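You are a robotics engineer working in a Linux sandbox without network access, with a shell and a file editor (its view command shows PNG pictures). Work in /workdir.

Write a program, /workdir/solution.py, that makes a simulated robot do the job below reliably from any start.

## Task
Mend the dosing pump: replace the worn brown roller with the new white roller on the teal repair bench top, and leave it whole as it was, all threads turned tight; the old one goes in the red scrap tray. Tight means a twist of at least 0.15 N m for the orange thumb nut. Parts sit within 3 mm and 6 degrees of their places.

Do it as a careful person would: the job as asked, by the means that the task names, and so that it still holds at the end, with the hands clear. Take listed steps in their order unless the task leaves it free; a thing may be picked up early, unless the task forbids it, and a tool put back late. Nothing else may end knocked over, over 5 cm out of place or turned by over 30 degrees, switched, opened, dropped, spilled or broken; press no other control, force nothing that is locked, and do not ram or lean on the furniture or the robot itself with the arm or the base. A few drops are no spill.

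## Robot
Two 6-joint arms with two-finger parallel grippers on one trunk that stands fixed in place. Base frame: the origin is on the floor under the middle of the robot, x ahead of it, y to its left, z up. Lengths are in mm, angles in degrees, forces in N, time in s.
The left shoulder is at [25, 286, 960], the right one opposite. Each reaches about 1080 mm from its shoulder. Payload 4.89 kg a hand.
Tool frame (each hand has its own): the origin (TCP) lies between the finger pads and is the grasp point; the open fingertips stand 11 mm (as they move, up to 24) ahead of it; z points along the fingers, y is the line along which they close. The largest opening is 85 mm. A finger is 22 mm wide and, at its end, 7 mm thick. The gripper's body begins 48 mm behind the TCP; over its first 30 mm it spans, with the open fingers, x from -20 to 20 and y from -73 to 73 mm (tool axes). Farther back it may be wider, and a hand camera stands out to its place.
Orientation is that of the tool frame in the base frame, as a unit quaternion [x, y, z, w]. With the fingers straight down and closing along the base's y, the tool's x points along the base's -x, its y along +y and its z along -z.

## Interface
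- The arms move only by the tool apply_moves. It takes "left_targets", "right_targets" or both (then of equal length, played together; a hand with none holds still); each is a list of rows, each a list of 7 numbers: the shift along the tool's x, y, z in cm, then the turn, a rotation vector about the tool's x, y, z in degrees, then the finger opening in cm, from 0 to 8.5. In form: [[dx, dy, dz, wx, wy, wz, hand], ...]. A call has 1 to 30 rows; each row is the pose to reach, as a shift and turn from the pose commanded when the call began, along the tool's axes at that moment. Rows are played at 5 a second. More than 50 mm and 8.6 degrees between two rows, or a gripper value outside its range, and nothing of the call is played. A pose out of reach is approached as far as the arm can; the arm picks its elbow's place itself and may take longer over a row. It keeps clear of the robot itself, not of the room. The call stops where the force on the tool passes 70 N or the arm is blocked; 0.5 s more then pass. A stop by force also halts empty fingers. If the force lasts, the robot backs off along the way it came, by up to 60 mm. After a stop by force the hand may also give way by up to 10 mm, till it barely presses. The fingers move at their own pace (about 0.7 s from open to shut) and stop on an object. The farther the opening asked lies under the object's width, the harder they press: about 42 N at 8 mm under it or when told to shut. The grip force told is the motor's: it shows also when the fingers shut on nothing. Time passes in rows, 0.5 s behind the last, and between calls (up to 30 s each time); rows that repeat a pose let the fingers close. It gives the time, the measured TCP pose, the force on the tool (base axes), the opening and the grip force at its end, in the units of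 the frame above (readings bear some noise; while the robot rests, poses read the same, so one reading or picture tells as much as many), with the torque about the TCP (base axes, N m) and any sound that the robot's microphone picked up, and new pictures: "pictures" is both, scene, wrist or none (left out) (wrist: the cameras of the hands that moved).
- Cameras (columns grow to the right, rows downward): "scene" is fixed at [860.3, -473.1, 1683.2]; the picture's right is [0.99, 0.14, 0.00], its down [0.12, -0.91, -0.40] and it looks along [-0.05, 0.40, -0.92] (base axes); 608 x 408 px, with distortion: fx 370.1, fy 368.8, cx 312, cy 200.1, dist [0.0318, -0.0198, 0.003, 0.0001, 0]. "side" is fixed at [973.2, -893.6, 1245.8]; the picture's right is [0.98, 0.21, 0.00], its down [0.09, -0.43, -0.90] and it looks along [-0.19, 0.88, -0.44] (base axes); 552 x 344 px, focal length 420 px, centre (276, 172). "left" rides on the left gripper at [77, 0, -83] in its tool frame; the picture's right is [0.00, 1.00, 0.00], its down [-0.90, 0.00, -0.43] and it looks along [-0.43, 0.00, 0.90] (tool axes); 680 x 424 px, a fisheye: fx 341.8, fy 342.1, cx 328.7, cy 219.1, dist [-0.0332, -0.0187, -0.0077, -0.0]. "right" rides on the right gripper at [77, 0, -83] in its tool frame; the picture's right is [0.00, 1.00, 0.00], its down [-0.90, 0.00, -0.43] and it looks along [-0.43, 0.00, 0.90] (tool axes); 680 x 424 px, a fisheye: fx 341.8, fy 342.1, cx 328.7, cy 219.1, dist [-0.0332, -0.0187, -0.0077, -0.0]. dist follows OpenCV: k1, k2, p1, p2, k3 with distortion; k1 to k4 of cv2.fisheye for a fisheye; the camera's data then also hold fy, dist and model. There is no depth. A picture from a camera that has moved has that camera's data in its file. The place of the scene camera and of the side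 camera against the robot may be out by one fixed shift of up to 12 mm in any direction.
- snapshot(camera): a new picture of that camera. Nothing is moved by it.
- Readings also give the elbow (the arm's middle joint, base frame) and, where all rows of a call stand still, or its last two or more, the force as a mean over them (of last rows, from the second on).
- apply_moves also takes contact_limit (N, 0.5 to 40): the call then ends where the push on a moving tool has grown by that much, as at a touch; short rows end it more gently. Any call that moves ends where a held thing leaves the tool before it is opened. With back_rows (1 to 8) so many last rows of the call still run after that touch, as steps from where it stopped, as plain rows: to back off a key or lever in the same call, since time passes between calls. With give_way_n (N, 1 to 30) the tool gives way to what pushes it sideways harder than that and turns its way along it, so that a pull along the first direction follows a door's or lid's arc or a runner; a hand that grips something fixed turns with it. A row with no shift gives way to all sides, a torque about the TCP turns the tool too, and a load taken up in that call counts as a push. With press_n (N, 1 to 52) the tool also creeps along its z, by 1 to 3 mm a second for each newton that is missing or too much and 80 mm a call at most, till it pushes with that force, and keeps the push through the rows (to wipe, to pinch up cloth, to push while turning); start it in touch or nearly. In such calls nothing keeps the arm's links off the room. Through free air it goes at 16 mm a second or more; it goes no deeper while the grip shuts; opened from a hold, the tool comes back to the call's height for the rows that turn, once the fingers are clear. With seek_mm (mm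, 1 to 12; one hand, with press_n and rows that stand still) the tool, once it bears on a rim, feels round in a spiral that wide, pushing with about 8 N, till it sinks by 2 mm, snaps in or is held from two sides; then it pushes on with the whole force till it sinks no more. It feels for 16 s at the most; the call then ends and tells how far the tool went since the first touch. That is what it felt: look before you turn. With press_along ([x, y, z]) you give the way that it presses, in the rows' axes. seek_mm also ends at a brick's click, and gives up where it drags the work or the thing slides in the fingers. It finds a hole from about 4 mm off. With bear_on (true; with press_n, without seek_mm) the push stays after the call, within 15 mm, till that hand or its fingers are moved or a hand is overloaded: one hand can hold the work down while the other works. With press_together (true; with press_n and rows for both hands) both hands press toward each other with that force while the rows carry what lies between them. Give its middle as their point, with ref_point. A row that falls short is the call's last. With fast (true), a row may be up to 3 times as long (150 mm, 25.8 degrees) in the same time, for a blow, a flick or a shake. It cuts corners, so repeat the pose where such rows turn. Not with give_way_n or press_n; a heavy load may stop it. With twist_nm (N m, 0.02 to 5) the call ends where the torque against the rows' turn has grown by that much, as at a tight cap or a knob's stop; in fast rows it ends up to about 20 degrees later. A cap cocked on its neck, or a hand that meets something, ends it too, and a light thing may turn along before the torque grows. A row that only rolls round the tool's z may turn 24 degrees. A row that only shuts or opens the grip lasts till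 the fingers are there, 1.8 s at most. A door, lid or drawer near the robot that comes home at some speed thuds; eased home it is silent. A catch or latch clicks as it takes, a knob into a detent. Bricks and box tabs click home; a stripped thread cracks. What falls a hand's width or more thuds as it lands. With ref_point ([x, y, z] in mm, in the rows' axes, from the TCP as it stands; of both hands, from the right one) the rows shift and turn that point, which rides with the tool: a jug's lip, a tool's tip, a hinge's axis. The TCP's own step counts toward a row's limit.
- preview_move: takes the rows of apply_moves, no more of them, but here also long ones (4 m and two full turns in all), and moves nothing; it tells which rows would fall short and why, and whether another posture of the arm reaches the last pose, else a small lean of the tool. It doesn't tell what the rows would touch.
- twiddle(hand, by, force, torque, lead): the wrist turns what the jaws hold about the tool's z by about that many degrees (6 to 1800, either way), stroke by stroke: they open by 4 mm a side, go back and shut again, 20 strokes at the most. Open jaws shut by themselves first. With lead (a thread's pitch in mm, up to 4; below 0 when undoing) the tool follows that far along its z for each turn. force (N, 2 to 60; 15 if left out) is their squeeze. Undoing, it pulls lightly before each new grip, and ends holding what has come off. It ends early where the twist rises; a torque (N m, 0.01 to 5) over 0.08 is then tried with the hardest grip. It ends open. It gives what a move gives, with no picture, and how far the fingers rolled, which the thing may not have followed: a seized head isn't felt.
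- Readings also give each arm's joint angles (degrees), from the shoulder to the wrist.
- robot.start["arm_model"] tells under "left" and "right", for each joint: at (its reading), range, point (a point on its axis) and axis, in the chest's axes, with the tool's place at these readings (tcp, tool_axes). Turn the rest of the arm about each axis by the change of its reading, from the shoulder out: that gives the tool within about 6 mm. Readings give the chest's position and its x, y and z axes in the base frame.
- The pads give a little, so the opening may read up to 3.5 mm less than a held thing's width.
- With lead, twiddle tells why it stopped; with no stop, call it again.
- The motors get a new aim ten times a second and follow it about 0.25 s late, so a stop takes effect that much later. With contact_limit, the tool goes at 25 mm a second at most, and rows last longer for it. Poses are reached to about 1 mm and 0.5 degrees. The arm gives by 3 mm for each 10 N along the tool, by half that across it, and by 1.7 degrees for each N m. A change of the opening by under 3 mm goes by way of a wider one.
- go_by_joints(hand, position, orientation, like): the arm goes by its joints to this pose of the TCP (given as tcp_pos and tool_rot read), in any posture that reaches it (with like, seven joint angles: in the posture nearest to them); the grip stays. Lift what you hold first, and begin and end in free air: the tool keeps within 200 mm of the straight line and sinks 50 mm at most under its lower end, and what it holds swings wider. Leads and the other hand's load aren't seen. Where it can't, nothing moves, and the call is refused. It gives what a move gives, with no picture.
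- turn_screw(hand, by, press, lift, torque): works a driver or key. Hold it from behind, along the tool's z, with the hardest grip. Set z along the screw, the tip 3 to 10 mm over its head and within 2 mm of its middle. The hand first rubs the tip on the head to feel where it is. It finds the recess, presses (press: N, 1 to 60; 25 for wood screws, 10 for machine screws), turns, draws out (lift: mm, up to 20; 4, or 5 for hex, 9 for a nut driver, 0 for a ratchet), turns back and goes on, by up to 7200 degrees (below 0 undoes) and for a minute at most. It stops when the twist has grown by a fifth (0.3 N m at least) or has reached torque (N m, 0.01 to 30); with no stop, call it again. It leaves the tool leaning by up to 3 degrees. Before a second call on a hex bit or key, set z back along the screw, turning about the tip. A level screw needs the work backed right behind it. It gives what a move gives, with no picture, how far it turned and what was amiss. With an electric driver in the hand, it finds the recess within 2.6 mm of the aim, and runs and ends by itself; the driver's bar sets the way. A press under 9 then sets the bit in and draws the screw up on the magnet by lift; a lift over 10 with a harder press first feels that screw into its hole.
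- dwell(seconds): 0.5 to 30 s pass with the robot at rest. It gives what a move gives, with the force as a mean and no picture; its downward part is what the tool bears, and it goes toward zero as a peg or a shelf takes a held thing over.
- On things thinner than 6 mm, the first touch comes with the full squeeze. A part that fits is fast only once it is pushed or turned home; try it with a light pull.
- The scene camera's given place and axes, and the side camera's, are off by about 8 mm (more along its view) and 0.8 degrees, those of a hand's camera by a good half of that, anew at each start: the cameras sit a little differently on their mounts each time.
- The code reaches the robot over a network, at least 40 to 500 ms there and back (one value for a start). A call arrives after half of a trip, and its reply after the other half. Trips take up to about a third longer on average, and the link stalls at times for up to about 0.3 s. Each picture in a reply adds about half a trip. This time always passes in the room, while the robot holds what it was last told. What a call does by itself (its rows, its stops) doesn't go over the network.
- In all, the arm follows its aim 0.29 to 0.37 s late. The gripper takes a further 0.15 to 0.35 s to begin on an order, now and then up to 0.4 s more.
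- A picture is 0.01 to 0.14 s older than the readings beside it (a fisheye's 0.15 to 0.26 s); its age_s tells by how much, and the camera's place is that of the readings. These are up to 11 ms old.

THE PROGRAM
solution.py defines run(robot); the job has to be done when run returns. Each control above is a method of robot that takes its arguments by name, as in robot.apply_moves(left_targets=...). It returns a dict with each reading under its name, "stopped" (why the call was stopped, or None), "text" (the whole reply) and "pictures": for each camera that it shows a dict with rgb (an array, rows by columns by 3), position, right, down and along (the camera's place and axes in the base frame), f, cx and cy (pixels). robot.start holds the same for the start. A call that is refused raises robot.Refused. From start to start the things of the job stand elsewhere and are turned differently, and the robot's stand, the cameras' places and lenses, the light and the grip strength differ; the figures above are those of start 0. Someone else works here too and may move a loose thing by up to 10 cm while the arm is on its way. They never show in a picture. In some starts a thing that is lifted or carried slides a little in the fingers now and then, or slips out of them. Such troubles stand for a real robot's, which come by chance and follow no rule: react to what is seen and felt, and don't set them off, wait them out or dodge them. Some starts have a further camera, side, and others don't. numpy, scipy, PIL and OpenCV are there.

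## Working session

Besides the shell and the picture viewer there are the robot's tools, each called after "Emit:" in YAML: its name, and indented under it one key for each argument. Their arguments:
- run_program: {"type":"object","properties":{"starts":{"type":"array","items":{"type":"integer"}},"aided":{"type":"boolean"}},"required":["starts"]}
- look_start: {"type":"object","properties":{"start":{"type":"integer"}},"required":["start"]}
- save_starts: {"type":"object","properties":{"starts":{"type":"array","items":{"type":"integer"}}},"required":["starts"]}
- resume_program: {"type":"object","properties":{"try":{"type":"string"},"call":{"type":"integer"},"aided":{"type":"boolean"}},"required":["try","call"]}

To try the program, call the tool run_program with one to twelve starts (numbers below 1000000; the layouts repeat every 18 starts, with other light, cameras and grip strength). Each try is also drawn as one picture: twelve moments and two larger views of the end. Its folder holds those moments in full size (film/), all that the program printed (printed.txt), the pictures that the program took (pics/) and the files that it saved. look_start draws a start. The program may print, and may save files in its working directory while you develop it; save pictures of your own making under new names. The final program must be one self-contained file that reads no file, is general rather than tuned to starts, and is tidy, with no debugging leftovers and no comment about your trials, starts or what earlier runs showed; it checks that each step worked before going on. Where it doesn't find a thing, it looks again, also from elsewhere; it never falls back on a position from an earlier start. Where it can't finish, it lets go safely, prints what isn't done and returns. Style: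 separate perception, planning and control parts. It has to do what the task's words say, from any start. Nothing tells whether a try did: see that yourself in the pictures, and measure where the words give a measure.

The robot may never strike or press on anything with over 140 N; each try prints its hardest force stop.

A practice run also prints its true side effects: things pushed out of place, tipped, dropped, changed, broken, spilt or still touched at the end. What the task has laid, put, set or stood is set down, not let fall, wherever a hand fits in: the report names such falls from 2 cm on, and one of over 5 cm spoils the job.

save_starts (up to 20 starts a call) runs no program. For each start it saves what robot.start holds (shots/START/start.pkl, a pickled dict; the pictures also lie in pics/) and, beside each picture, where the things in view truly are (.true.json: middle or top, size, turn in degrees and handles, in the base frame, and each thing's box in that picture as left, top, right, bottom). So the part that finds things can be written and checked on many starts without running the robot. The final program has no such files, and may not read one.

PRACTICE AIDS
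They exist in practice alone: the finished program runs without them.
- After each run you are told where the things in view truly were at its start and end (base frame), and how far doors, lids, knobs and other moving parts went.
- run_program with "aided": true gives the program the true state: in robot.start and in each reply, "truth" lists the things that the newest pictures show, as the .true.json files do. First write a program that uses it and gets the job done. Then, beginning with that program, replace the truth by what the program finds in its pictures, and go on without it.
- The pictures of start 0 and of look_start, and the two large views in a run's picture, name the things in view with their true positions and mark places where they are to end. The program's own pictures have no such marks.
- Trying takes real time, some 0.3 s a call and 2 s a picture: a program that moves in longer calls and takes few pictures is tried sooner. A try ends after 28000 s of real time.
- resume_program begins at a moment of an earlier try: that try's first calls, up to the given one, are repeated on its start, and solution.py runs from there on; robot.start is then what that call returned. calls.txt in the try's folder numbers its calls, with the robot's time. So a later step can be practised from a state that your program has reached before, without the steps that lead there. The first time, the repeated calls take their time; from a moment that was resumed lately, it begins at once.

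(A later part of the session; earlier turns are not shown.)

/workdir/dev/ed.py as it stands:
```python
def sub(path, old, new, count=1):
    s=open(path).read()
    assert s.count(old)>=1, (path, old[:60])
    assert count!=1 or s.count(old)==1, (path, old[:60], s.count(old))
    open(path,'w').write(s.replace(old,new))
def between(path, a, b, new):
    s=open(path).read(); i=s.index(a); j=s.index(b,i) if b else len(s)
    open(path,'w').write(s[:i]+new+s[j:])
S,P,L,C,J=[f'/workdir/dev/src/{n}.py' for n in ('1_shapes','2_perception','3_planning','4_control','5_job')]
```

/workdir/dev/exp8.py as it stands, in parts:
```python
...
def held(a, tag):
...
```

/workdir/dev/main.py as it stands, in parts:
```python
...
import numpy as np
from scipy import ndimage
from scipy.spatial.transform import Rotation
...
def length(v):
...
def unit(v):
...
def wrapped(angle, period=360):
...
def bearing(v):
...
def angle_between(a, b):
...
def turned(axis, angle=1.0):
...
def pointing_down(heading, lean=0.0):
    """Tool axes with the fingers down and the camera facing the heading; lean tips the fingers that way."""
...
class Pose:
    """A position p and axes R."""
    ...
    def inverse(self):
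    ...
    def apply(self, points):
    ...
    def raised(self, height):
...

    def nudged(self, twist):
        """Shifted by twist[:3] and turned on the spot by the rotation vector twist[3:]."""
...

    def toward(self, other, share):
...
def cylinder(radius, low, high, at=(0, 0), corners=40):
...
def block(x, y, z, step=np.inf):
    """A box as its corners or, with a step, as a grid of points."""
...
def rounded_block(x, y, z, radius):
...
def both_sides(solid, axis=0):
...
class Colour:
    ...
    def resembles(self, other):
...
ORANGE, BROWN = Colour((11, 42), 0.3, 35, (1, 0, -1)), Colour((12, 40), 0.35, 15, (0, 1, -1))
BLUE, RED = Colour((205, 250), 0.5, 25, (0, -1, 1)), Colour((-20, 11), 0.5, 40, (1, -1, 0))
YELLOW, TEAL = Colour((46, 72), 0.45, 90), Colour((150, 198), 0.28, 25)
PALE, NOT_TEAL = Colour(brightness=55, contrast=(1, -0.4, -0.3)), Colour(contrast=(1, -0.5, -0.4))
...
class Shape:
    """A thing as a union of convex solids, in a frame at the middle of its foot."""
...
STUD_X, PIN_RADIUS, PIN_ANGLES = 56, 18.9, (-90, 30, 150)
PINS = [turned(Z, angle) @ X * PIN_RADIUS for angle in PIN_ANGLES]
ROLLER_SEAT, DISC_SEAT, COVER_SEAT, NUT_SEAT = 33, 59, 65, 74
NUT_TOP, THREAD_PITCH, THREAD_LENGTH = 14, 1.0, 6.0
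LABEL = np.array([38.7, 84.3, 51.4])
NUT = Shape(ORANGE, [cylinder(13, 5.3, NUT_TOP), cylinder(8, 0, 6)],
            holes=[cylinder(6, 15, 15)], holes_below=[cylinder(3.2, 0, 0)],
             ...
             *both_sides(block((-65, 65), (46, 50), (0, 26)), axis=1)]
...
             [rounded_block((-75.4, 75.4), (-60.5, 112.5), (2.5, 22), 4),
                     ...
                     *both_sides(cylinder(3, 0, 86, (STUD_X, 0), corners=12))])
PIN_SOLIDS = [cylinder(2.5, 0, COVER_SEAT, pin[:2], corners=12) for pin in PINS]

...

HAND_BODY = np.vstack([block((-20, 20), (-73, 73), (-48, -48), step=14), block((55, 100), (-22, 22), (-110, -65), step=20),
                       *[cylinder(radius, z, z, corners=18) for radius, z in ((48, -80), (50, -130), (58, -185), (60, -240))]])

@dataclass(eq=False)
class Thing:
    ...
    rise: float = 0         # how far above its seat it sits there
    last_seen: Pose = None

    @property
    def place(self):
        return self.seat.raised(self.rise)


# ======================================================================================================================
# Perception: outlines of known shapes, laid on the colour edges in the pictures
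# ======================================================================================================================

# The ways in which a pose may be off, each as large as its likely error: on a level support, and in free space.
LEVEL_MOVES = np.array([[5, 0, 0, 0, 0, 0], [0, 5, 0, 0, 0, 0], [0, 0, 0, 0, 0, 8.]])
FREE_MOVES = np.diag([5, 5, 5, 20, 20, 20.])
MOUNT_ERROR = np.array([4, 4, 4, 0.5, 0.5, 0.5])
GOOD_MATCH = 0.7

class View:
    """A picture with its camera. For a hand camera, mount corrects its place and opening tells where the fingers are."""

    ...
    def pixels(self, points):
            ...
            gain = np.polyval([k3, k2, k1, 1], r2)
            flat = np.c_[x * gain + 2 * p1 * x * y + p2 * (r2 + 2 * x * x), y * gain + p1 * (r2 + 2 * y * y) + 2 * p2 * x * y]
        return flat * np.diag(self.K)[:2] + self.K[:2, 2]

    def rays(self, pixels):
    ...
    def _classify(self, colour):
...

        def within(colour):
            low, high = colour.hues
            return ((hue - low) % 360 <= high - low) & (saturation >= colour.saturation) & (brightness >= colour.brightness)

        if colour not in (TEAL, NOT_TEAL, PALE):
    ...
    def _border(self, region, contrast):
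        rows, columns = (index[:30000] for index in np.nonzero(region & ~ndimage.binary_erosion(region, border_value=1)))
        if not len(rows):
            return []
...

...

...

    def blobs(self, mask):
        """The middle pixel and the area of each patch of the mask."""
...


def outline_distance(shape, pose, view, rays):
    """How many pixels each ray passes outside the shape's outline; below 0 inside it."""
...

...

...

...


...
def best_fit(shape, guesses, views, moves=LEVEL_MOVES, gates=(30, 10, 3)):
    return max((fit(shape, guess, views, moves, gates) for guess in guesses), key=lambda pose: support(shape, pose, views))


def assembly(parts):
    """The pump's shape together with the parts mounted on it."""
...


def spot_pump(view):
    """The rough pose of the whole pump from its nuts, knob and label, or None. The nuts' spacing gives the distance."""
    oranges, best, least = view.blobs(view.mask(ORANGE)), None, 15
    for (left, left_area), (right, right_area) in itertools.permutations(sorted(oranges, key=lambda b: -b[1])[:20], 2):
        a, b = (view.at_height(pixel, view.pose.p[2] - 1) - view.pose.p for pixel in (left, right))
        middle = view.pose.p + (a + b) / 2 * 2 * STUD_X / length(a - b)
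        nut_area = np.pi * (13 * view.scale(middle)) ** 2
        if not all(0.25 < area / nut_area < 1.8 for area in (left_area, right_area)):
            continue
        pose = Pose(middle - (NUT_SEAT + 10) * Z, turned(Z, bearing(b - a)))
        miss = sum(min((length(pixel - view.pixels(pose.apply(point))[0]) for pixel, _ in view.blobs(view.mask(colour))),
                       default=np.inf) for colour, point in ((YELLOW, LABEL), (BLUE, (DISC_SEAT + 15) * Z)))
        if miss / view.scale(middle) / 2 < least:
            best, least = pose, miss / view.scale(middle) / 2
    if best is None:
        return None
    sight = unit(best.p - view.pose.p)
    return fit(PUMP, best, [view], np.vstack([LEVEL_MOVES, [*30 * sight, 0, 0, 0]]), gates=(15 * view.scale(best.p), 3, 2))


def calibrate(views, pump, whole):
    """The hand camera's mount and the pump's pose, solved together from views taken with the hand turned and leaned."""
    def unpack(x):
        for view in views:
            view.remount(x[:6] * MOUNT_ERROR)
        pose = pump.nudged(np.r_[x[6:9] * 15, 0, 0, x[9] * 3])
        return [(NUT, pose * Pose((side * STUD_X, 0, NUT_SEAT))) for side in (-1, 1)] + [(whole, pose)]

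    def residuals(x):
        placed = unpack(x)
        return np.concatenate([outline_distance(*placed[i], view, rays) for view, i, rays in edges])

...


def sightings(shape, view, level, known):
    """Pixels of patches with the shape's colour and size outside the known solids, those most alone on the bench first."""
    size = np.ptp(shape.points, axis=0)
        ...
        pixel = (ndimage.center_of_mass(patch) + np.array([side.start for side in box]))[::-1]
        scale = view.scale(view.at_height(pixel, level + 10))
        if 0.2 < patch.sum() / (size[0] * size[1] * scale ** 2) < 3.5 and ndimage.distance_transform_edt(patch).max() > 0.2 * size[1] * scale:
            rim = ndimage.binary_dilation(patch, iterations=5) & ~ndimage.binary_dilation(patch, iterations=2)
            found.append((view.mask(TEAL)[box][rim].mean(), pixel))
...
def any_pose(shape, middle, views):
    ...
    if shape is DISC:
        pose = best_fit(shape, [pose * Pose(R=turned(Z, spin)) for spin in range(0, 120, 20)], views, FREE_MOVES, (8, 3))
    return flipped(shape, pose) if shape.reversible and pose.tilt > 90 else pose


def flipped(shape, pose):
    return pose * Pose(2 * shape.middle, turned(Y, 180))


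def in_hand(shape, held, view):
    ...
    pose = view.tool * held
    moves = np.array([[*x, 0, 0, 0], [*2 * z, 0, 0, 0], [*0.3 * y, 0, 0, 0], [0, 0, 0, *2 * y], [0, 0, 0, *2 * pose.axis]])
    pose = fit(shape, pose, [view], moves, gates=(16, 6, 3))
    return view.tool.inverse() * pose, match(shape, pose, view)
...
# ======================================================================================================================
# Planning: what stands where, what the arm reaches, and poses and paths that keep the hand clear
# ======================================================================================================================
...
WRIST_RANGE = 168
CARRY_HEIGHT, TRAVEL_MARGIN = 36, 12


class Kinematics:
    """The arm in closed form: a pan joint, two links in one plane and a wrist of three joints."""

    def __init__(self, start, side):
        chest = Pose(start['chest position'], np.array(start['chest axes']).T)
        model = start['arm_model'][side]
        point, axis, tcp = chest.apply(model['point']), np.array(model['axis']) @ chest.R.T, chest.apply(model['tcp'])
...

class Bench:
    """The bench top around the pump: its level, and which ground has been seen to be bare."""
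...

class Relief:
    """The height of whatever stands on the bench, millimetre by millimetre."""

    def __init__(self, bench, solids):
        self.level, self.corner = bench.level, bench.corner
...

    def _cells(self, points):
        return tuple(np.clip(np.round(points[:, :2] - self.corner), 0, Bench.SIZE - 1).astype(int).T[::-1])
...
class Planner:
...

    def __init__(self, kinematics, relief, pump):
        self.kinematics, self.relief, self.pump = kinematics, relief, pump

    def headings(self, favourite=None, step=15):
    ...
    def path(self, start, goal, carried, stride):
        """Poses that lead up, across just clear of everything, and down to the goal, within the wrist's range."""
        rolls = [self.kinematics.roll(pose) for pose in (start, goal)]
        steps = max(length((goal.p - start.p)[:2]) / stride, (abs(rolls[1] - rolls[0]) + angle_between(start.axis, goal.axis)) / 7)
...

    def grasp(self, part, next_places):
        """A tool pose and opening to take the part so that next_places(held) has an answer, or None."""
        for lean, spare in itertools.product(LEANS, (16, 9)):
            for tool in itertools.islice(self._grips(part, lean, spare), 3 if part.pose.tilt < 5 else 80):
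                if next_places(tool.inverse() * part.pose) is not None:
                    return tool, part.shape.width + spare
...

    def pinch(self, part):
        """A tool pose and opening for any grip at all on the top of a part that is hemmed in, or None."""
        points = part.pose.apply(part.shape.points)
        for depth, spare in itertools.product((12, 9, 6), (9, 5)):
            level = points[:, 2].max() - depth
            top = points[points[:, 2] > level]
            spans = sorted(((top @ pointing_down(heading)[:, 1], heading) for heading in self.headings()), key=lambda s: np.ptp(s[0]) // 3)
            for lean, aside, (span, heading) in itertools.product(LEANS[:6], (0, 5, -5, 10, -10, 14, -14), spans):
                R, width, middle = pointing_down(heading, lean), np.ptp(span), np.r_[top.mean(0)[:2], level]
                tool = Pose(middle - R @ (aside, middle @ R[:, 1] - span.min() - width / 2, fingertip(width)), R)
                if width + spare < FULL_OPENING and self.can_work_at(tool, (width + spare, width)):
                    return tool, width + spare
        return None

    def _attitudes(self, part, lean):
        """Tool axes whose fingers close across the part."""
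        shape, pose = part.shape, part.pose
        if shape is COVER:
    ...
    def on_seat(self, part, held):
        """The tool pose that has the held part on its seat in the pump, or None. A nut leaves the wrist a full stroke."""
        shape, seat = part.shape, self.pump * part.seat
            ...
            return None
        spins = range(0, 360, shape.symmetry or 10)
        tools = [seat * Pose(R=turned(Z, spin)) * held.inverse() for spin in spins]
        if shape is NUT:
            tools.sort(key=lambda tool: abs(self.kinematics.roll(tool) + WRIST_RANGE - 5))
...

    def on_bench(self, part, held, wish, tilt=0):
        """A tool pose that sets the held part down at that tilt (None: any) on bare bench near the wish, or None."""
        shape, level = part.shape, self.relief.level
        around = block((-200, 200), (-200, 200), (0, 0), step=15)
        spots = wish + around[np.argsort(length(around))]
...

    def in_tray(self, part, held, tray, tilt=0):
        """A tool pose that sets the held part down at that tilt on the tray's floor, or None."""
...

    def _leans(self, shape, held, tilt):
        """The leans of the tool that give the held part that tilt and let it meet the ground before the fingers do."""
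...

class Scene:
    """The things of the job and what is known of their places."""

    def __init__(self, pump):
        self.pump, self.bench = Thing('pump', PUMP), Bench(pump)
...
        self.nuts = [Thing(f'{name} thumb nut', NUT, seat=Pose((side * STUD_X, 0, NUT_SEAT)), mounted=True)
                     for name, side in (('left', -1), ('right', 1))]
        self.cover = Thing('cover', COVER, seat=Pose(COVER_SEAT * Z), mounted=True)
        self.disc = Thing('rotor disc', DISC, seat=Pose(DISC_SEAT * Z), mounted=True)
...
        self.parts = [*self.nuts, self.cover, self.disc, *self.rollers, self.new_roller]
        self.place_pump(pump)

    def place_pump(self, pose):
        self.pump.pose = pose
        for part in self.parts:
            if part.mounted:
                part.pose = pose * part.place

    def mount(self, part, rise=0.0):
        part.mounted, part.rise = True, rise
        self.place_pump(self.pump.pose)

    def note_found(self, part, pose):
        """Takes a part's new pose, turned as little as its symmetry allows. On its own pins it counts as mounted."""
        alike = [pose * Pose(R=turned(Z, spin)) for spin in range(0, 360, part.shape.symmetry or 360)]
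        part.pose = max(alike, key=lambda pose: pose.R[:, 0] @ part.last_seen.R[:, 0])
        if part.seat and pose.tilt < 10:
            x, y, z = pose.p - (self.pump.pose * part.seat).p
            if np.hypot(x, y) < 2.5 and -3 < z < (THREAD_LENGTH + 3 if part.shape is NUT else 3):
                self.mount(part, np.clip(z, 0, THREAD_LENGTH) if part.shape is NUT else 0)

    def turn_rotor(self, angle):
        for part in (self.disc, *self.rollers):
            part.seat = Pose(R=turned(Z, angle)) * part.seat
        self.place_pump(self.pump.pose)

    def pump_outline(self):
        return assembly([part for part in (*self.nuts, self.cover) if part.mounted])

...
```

```bash
cd /workdir/dev; rm -rf src_v2; cp -r src src_v2; cat > e6.py <<'E'
from ed import *
# ---------------- shapes
between(S,"PUMP = Shape(","PIN_SOLIDS",'''PUMP_DECK = [block((-68, 68), (-47, 56), (0, 28)), cylinder(28, 0, ROLLER_SEAT)]
TUBE_ENDS = [*both_sides(block((27.5, 35), (-68, 0), (0, 49))), *both_sides(block((26, 37), (-50, -41), (0, 51)))]
TUBE_TRACK = [np.vstack([block((28, 45), (0, 0), (0, 54)) @ turned(Z, angle).T for angle in (first, first + 20)])
              for first in range(0, 180, 20)]
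STUDS = both_sides(cylinder(3, 0, 86, (STUD_X, 0), corners=12))
PUMP = Shape(NOT_TEAL,
             [rounded_block((-75.4, 75.4), (-60.5, 112.5), (2.5, 22), 4),
              rounded_block((-75.4, 75.4), (56.3, 112.5), (10, 51), 3.8),
              *both_sides(rounded_block((46, 66), (-28, 28), (20, COVER_SEAT), 1.7))],
             unseen=[*PUMP_DECK, *TUBE_ENDS, *TUBE_TRACK, *STUDS])
''')
between(S,"HAND_BODY = ","@dataclass(eq=False)",'''PALM, CAMERA_BODY = block((-20, 20), (-73, 73), (-48, -48), step=14), block((55, 100), (-22, 22), (-110, -65), step=20)
WRIST = [cylinder(radius, z, z, corners=18) for radius, z in ((48, -80), (50, -130), (58, -185), (60, -240))]
HAND_BODY = np.vstack([PALM, CAMERA_BODY, *WRIST])


''')
sub(S,"""    last_seen: Pose = None

""","""    last_seen: Pose = None  # where to begin looking when it is lost

""")
sub(S,"""    def place(self):
        return self.seat.raised(self.rise)
""","""    def place(self):
        return self.seat.raised(self.rise)

    @property
    def middle(self):
        return self.pose.apply(self.shape.middle)

    def lose(self, last_seen):
        self.last_seen, self.pose, self.mounted = last_seen, None, False
""")
# ---------------- perception
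sub(P,'''"""A picture with its camera. For a hand camera, mount corrects its place and opening tells where the fingers are."""''','''"""A picture with its camera. For a hand camera, mount corrects its place and opening places the fingers."""''')
sub(P,"""            flat = np.c_[x * gain + 2 * p1 * x * y + p2 * (r2 + 2 * x * x), y * gain + p1 * (r2 + 2 * y * y) + 2 * p2 * x * y]
""","""            flat = np.c_[x * gain + 2 * p1 * x * y + p2 * (r2 + 2 * x * x),
                         y * gain + 2 * p2 * x * y + p1 * (r2 + 2 * y * y)]
""")
sub(P,"""        def within(colour):
            low, high = colour.hues
            return ((hue - low) % 360 <= high - low) & (saturation >= colour.saturation) & (brightness >= colour.brightness)
""","""        def within(limits):
            low, high = limits.hues
            strong = (saturation >= limits.saturation) & (brightness >= limits.brightness)
            return strong & ((hue - low) % 360 <= high - low)
""")
sub(P,"""        rows, columns = (index[:30000] for index in np.nonzero(region & ~ndimage.binary_erosion(region, border_value=1)))
""","""        rows, columns = np.argwhere(region & ~ndimage.binary_erosion(region, border_value=1))[:30000].T
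""")
between(P,"    def blobs(self, mask):","def outline_distance",'''    def blobs(self, colour):
        """The middle pixel and the area of each patch of that colour."""
        patches = ndimage.binary_opening(self.mask(colour)).astype(np.uint8)
        _, _, stats, middles = cv2.connectedComponentsWithStats(patches)
        return [(middle, area) for middle, area in zip(middles[1:], stats[1:, cv2.CC_STAT_AREA]) if area >= 8]


''')
sub(P,"""    return max((fit(shape, guess, views, moves, gates) for guess in guesses), key=lambda pose: support(shape, pose, views))
""","""    poses = [fit(shape, guess, views, moves, gates) for guess in guesses]
    return max(poses, key=lambda pose: support(shape, pose, views))
""")
between(P,"def assembly(parts):","def calibrate(",'''def spot_pump(view):
    """The rough pose of the whole pump from its nuts, knob and label, or None. The nuts' spacing gives the distance."""
    marks = ((view.blobs(YELLOW), LABEL), (view.blobs(BLUE), (DISC_SEAT + 15) * Z))
    oranges, best, least = sorted(view.blobs(ORANGE), key=lambda blob: -blob[1])[:20], None, 30
    for (left, left_area), (right, right_area) in itertools.permutations(oranges, 2):
        a, b = (view.at_height(pixel, view.pose.p[2] - 1) - view.pose.p for pixel in (left, right))
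        middle = view.pose.p + (a + b) * STUD_X / length(a - b)
        scale = view.scale(middle)
        if not all(0.25 < area / (np.pi * (NUT.width / 2 * scale) ** 2) < 1.8 for area in (left_area, right_area)):
            continue
        pose = Pose(middle - (NUT_SEAT + 10) * Z, turned(Z, bearing(b - a)))
        miss = sum(min((length(pixel - view.pixels(pose.apply(point))[0]) for pixel, _ in blobs), default=np.inf)
                   for blobs, point in marks) / scale
        if miss < least:
            best, least = pose, miss
    if best is None:
        return None
    moves = np.vstack([LEVEL_MOVES, [*30 * unit(best.p - view.pose.p), 0, 0, 0]])
    return fit(PUMP, best, [view], moves, gates=(15 * view.scale(best.p), 3, 2))


def first_with_pump(views):
    """The first of the views that shows the whole pump, and the pump's rough pose; or two Nones."""
    for view in views:
        pose = spot_pump(view)
        if pose:
            return view, pose
    return None, None


''')
sub(P,'''"""Pixels of patches with the shape's colour and size outside the known solids, those most alone on the bench first."""''','''"""Pixels of patches with the shape's colour and size outside the known solids, the most isolated first."""''')
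sub(P,"""        scale = view.scale(view.at_height(pixel, level + 10))
        if 0.2 < patch.sum() / (size[0] * size[1] * scale ** 2) < 3.5 and ndimage.distance_transform_edt(patch).max() > 0.2 * size[1] * scale:
""","""        long, wide, _ = size * view.scale(view.at_height(pixel, level + 10))
        if 0.2 < patch.sum() / (long * wide) < 3.5 and ndimage.distance_transform_edt(patch).max() > 0.2 * wide:
""")
sub(P,"""        pose = best_fit(shape, [pose * Pose(R=turned(Z, spin)) for spin in range(0, 120, 20)], views, FREE_MOVES, (8, 3))
    return flipped(shape, pose) if shape.reversible and pose.tilt > 90 else pose


def flipped(shape, pose):
    return pose * Pose(2 * shape.middle, turned(Y, 180))
""","""        pose = best_fit(shape, [pose.spun(spin) for spin in range(0, 120, 20)], views, FREE_MOVES, (8, 3))
    return pose * Pose(2 * shape.middle, turned(Y, 180)) if shape.reversible and pose.tilt > 90 else pose
""")
sub(S,"""    def nudged(self, twist):""","""    def spun(self, angle):
        return Pose(self.p, self.R @ turned(Z, angle))

    def nudged(self, twist):""")
sub(P,"""    moves = np.array([[*x, 0, 0, 0], [*2 * z, 0, 0, 0], [*0.3 * y, 0, 0, 0], [0, 0, 0, *2 * y], [0, 0, 0, *2 * pose.axis]])
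""","""    moves = linalg.block_diag([x, 2 * z, 0.3 * y], [2 * y, 2 * pose.axis])
""")
sub(S,"from scipy import ndimage","from scipy import linalg, ndimage")
# Bench and Scene move to the perception part
s=open(L).read()
bench=s[s.index("class Bench:"):s.index("class Relief:")]; scene=s[s.index("class Scene:"):]
open(L,'w').write(s.replace(bench,'').replace(scene,'').rstrip('\n')+'\n\n\n')
open(P,'w').write(open(P).read().rstrip('\n')+'\n\n\n'+bench+scene.rstrip('\n')+'\n\n\n')
between(P,"class Scene:",None,'''class Scene:
    """The things of the job and what is known of their places."""

    def __init__(self, pump):
        self.pump, self.bench = Thing('pump', PUMP), Bench(pump)
        self.tray, self.new_roller = Thing('scrap tray', TRAY), Thing('white roller', ROLLER)
        self.nuts = [Thing(f'{name} thumb nut', NUT, seat=Pose((side * STUD_X, 0, NUT_SEAT)), mounted=True)
                     for name, side in (('left', -1), ('right', 1))]
        self.cover = Thing('cover', COVER, seat=Pose(COVER_SEAT * Z), mounted=True)
        self.disc = Thing('rotor disc', DISC, seat=Pose(DISC_SEAT * Z), mounted=True)
        self.rollers = [Thing('roller', ROLLER, seat=Pose(pin + ROLLER_SEAT * Z), mounted=True) for pin in PINS]
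        self.worn_roller = None
        self.parts = [*self.nuts, self.cover, self.disc, *self.rollers, self.new_roller]
        self.place_pump(pump)

    # Keeping the books

    def place_pump(self, pose):
        self.pump.pose = pose
        for part in self.parts:
            if part.mounted:
                part.pose = pose * part.place

    def mount(self, part, rise=0.0):
        part.mounted, part.rise = True, rise
        self.place_pump(self.pump.pose)

    def note_found(self, part, pose):
        """Takes a part's new pose, turned as little as its symmetry allows. On its own pins it counts as mounted."""
        alike = [pose.spun(spin) for spin in range(0, 360, part.shape.symmetry or 360)]
        part.pose = max(alike, key=lambda rival: rival.R[:, 0] @ part.last_seen.R[:, 0])
        if part.seat and pose.tilt < 10:
            x, y, z = pose.p - self.seat_of(part).p
            play = THREAD_LENGTH if part.shape is NUT else 0
            if np.hypot(x, y) < 2.5 and -3 < z < play + 3:
                self.mount(part, np.clip(z, 0, play))

    def seat_of(self, part):
        return self.pump.pose * part.seat

    def pump_outline(self):
        """The pump's shape together with the outer parts mounted on it."""
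        mounted = [part for part in (*self.nuts, self.cover) if part.mounted]
        return Shape(PUMP.colour, PUMP.solids + [part.place.apply(s) for part in mounted for s in part.shape.solids])

    def solids(self, things):
        return [thing.pose.apply(solid) for thing in things if thing.pose
                for solid in (TRAY_BULK if thing is self.tray else thing.shape.bulk)]

    def over_pump(self, point, margin=0):
        local = self.pump.pose.inverse().apply(point)[:2]
        return ((local > PUMP.points.min(0)[:2] - margin) & (local < PUMP.points.max(0)[:2] + margin)).all()

    def in_tray(self, point):
        return (np.abs(self.tray.pose.inverse().apply(point)[:2]) < (61, 46)).all()

    def plausible(self, point):
        """Whether a part could rest at that point, as against a drawing of one on something upright."""
        height = point[2] - self.bench.level
        if self.over_pump(point, 30):
            return -30 < height < 115
        return -30 < height < 40 and self.bench.near_bare(point)

    # Reading pictures: each reading is True if it has succeeded

    def track_pump(self, view):
        """Follows the pump in a close view, as long as it is about where it was."""
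        shape, old = self.pump_outline(), self.pump.pose
        new = fit(shape, old, [view], gates=(14, 6, 2.5))
        if support(shape, new, [view]) < 180:
            return False
        self.place_pump(old.toward(new, 0.6) if length(new.p - old.p) < 0.8 else new)
        return True

    def find_pump(self, view):
        """Finds the pump again by its label, in a view from high up."""
        shape, old = self.pump_outline(), self.pump.pose
        labels = [view.at_height(pixel, old.p[2] + LABEL[2]) for pixel, _ in view.blobs(YELLOW)[:4]]
        attitudes = [old.spun(spin).R for spin in range(0, 360, 20)]
        pose = best_fit(shape, [old, *(Pose(label - R @ LABEL, R) for label in labels for R in attitudes)], [view])
        if match(shape, pose, view) < FAIR_MATCH:
            return False
        self.place_pump(pose)
        return True

    def find_tray(self, view):
        found = sightings(TRAY, view, self.bench.level, [])
        middles = [view.at_height(pixel, self.bench.level + 13) - 13 * Z for pixel in found]
        guesses = [Pose(middle, turned(Z, yaw)) for middle in middles for yaw in (0, 45, 90, 135)]
        pose = best_fit(TRAY, guesses, [view]) if guesses else None
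        if pose is None or match(TRAY, pose, view) < 0.6:
            return False
        self.tray.pose = pose
        return True

    def measure_rotor(self, view):
        """Reads the rotor's angle from the holes in its disc."""
        old = self.disc.pose
        pose = best_fit(DISC, [old.spun(spin) for spin in range(0, DISC.symmetry, 15)], [view], gates=(8, 3))
        if match(DISC, pose, view) < FAIR_MATCH or length(pose.p - old.p) > 3:
            return False
        for part in (self.disc, *self.rollers):
            part.seat = Pose().spun(wrapped(pose.yaw - old.yaw, DISC.symmetry)) * part.seat
        self.place_pump(self.pump.pose)
        return True

    def identify_worn_roller(self, view):
        """Picks out the brown roller and notes its own hue, by which it is told from the beige tube."""
        worn = max(self.rollers, key=lambda roller: len(brown_on_top(view, roller.pose)))
        hues = brown_on_top(view, worn.pose)
        if len(hues) < 12:
            return False
        worn.shape = replace(ROLLER, colour=replace(BROWN, hues=(BROWN.hues[0], float(np.median(hues)) + 6)))
        worn.name, self.worn_roller, self.new_roller.seat = 'worn roller', worn, worn.seat
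        return True

    def confirm(self, part, view):
        """Refines the place of a loose part, as long as it is about where it was."""
        pose = fit(part.shape, part.pose, [view])
        if length(pose.p - part.pose.p) > 5 or match(part.shape, pose, view) < GOOD_MATCH:
            return False
        part.pose = pose
        return True

    def shows_seated(self, part, view):
        seat = self.seat_of(part)
        pose = fit(part.shape, seat, [view], np.diag([0.4, 0.4, 5, 0, 0, 0])[:3])
        return match(part.shape, pose, view) >= FAIR_MATCH and pose.p[2] <= seat.p[2] + 2.5

    def shows_in_tray(self, part, view):
        self.find_tray(view)
        return any(self.in_tray(point) for point in self.spots(part, view))

    # Finding a part that may be anywhere

    def sightings(self, part, view):
        """Pixels of patches that may be the part and aren't explained by other things."""
        others = [thing for thing in (self.pump, *self.parts)
                  if thing is not part and thing.shape.colour.resembles(part.shape.colour)]
        return sightings(part.shape, view, self.bench.level, self.solids(others))

    def spots(self, part, view):
        """Where those patches are if they are on the bench."""
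        return [view.at_height(pixel, self.bench.level + 13) for pixel in self.sightings(part, view)]

    def recognise(self, part, views):
        """The part's pose from two views, or None."""
        pairs = itertools.product(*(self.sightings(part, view) for view in views))
        crossings = sorted((crossing(views, pair) for pair in pairs), key=lambda found: found[1])
        for middle, miss in [found for found in crossings if self.plausible(found[0])][:4]:
            if miss < 3 + part.shape.radius / 4:
                pose = any_pose(part.shape, middle, views)
                if np.mean([match(part.shape, pose, view) for view in views]) > FAIR_MATCH:
                    return self._at_rest(part.shape, pose, views)
        return None

    def _at_rest(self, shape, pose, views):
        """A part that seems to stand or lie flat does so exactly, and one that seems to be on the bench is on it."""
        on_bench = abs(pose.apply(shape.points)[:, 2].min() - self.bench.level) < 4
        excess = wrapped(pose.tilt, 90)
        if abs(excess) > (10 if on_bench else 4):
            return pose
        R = turned(unit(np.cross(pose.axis, Z)), excess) @ pose.R
        pose = Pose(pose.apply(shape.middle) - R @ shape.middle, R)
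        if on_bench:
            pose = pose.raised(self.bench.level - pose.apply(shape.points)[:, 2].min())
        return fit(shape, pose, views)


''')
sub(P,"GOOD_MATCH = 0.7","GOOD_MATCH, FAIR_MATCH = 0.7, 0.5")
# ---------------- planning
sub(L,"# Planning: what stands where, what the arm reaches, and poses and paths that keep the hand clear","# Planning: what the arm reaches, and grips, places and paths that keep the hand clear")
between(L,'''    def __init__(self, bench, solids):''',"    def _cells(",'''    def __init__(self, scene, without=None):
        bench = scene.bench
        self.level, self.corner = bench.level, bench.corner
        things = [thing for thing in (scene.pump, scene.tray, *scene.parts) if thing.pose]
        for thing in things:
            bench.account_for(thing)
        solids = scene.solids([thing for thing in things if thing is not without])
        solids += [scene.pump.pose.spun(scene.disc.seat.yaw).apply(pin) for pin in PIN_SOLIDS]
        known = np.zeros((bench.SIZE, bench.SIZE), np.float32)
        for solid in sorted(solids, key=lambda solid: solid[:, 2].max()):
            cv2.fillConvexPoly(known, bench.footprint(solid), float(solid[:, 2].max()))
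        self._maps = {0: np.maximum(known, bench.strange_heights())}

''')
sub(L,'''"""The height of whatever stands on the bench, millimetre by millimetre."""''','''"""The height of whatever stands on the bench, millimetre by millimetre, without the part that is to be taken."""''')
sub(L,'''    def __init__(self, kinematics, relief, pump):
        self.kinematics, self.relief, self.pump = kinematics, relief, pump
''','''    def __init__(self, kinematics, scene, without=None):
        self.kinematics, self.relief = kinematics, Relief(scene, without)
        self.pump, self.tray = scene.pump.pose, scene.tray.pose
''')
between(L,"        rolls = [self.kinematics.roll(pose) for pose in (start, goal)]","        rises = ",'''        roll, shift, tip = self.kinematics.roll(start), goal.p - start.p, goal.axis - start.axis
        turn = self.kinematics.roll(goal) - roll
        steps = max(length(shift[:2]) / stride, (abs(turn) + angle_between(start.axis, goal.axis)) / 7)
        if steps < 0.3:
            return [goal]
        poses = [self.kinematics.with_roll(start.p + share * shift, unit(start.axis + share * tip), roll + share * turn)
                 for share in np.linspace(0, 1, 2 + int(steps))]
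''')
between(L,"    def pinch(self, part):","    def _attitudes(self, part, lean):",'''    def pinch(self, part):
        """A tool pose and opening for any grip at all on the top of a part that is hemmed in, or None."""
        points = part.pose.apply(part.shape.points)
        for depth, spare in itertools.product((12, 9, 6), (9, 5)):
            level = points[:, 2].max() - depth
            top = points[points[:, 2] > level]
            middle = np.r_[top.mean(0)[:2], level]
            spans = {heading: (top - middle) @ pointing_down(heading)[:, 1] for heading in self.headings()}
            narrowest_first = sorted(spans, key=lambda heading: np.ptp(spans[heading]) // 3)
            for lean, aside, heading in itertools.product(LEANS[:6], (0, 5, -5, 10, -10, 14, -14), narrowest_first):
                R, width = pointing_down(heading, lean), np.ptp(spans[heading])
                tool = Pose(middle - R @ (aside, width / 2 - spans[heading].max(), fingertip(width)), R)
                if width + spare < FULL_OPENING and self.can_work_at(tool, (width + spare, width)):
                    return tool, width + spare
        return None

''')
sub(L,'''"""The tool pose that has the held part on its seat in the pump, or None. A nut leaves the wrist a full stroke."""''','''"""The tool pose that has the held part on its seat, or None. A nut leaves the wrist a full stroke."""''')
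sub(L,"""        spins = range(0, 360, shape.symmetry or 10)
        tools = [seat * Pose(R=turned(Z, spin)) * held.inverse() for spin in spins]
""","""        tools = [seat.spun(spin) * held.inverse() for spin in range(0, 360, shape.symmetry or 10)]
""")
sub(L,"""    def on_bench(self, part, held, wish, tilt=0):
        \"\"\"A tool pose that sets the held part down at that tilt (None: any) on bare bench near the wish, or None.\"\"\"
        shape, level = part.shape, self.relief.level
""","""    def on_bench(self, part, held, tilt=0):
        \"\"\"A tool pose that sets the held part down on bare bench at that tilt (None: at any), or None.\"\"\"
        shape, level, wish = part.shape, self.relief.level, self.pump.apply(PARKING.get(part.name, SPARE_PARKING))
""")
between(L,"    def in_tray(self, part, held, tray","    def _leans(",'''    def in_tray(self, part, held, tilts=(0, 90, None)):
        """A tool pose that sets the held part down on the tray's floor at one of the tilts, or None."""
        shape, floor = part.shape, self.tray.p[2] + TRAY_FLOOR
        inside = block((-36, 36), (-22, 22), (0, 0), step=12)
        spots = self.tray.apply(inside[np.argsort(length(inside))])
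        headings = self.headings(self.kinematics.outward(self.tray.p), step=30)
        leans = [lean for tilt in tilts for lean in self._leans(shape, held, tilt)]
        for lean, spot, heading in itertools.product(leans, spots, headings):
            tool = self._standing(shape, held, pointing_down(heading, lean), spot, floor)
            if self.can_work_at(tool, (shape.width + 12,), 45):
                return tool
        return None

''')
sub(L,"CARRY_HEIGHT, TRAVEL_MARGIN = 36, 12\n","""CARRY_HEIGHT, TRAVEL_MARGIN = 36, 12
# Where each part waits if there is room, in the pump's frame.
PARKING = {'left thumb nut': (-130, -40, 0), 'right thumb nut': (105, -110, 0),
           'cover': (0, -140, 0), 'rotor disc': (-125, -125, 0)}
SPARE_PARKING = (-140, 20, 0)
# Views for calibration: heading against the way out from the shoulder, lean, and shift outward and to the left.
CALIBRATION_VIEWS = ((0, 22, 0, 0), (0, 0, -45, 0), (90, 0, 0, 30), (90, -30, -15, 0),
                     (-90, -30, -15, 0), (-90, 0, 0, -30), (-160, 0, -40, 0))
""")
sub(L,"    def grasp(self, part, next_places):",'''    def calibration_poses(self):
        """Poses over the pump with the hand turned and leaned in many ways."""
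        top, outward = self.pump.p + (NUT_SEAT + NUT_TOP) * Z, self.kinematics.outward(self.pump.p)
        tools = [Pose(top + turned(Z, outward) @ (out, left, 0), pointing_down(outward + heading, lean)) * Pose(-62 * Z)
                 for heading, lean, out, left in CALIBRATION_VIEWS]
        return [tool for tool in tools if self.kinematics.reaches(tool, self.relief.level)]

    def ring_of_stations(self):
        """Points to look at, in order to see the bench all round the pump."""
        return [self.pump.apply(turned(Z, angle) @ X * radius + 10 * Z)
                for radius in (170, 330) for angle in (-90, -150, -30, 180, 0)]

    def grasp(self, part, next_place):''')
sub(L,"so that next_places(held) has an answer","so that next_place(part, held) has an answer")
sub(L,"if next_places(tool.inverse() * part.pose) is not None:","if next_place(part, tool.inverse() * part.pose):")
E
python e6.py; sed -n '/^class Worker/,$p' src/4_control.py | wc -l; sed -n 1,100p src/4_control.py | grep -n "" | sed -n '5,14p'
```

```text
577
5:# The torque at which a nut is felt to seat, the one aimed at, and the least accepted if the pads slip before that.
6:SEATING_TORQUE, AIMED_TORQUE, ENOUGH_TORQUE = 0.12, 0.33, 0.24
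7:WRIST_PLAY = 0.6
8:NUT_OPENING, NUT_GRIP_DEPTH = 36, 6
9:PARKING = {'left thumb nut': (-130, -40, 0), 'right thumb nut': (105, -110, 0), 'cover': (0, -140, 0), 'rotor disc': (-125, -125, 0)}
10:SPARE_PARKING = (-140, 20, 0)
11:# Views for calibration: heading against the way out from the shoulder, lean, and shift outward and to the left.
12:CALIBRATION_VIEWS = ((0, 22, 0, 0), (0, 0, -45, 0), (90, 0, 0, 30), (90, -30, -15, 0), (-90, -30, -15, 0), (-90, 0, 0, -30),
13:                     (-160, 0, -40, 0))
14:Traceback (most recent call last):
  File "/workdir/dev/e6.py", line 295, in <module>
    sub(P,"GOOD_MATCH = 0.7","GOOD_MATCH, FAIR_MATCH = 0.7, 0.5")
    ~~~^^^^^^^^^^^^^^^^^^^^^^^^^^^^^^^^^^^^^^^^^^^^^^^^^^^^^^^^^^
  File "/workdir/dev/ed.py", line 3, in sub
    assert s.count(old)>=1, (path, old[:60])
           ^^^^^^^^^^^^^^^
AssertionError: ('/workdir/dev/src/2_perception.py', 'GOOD_MATCH = 0.7')
```

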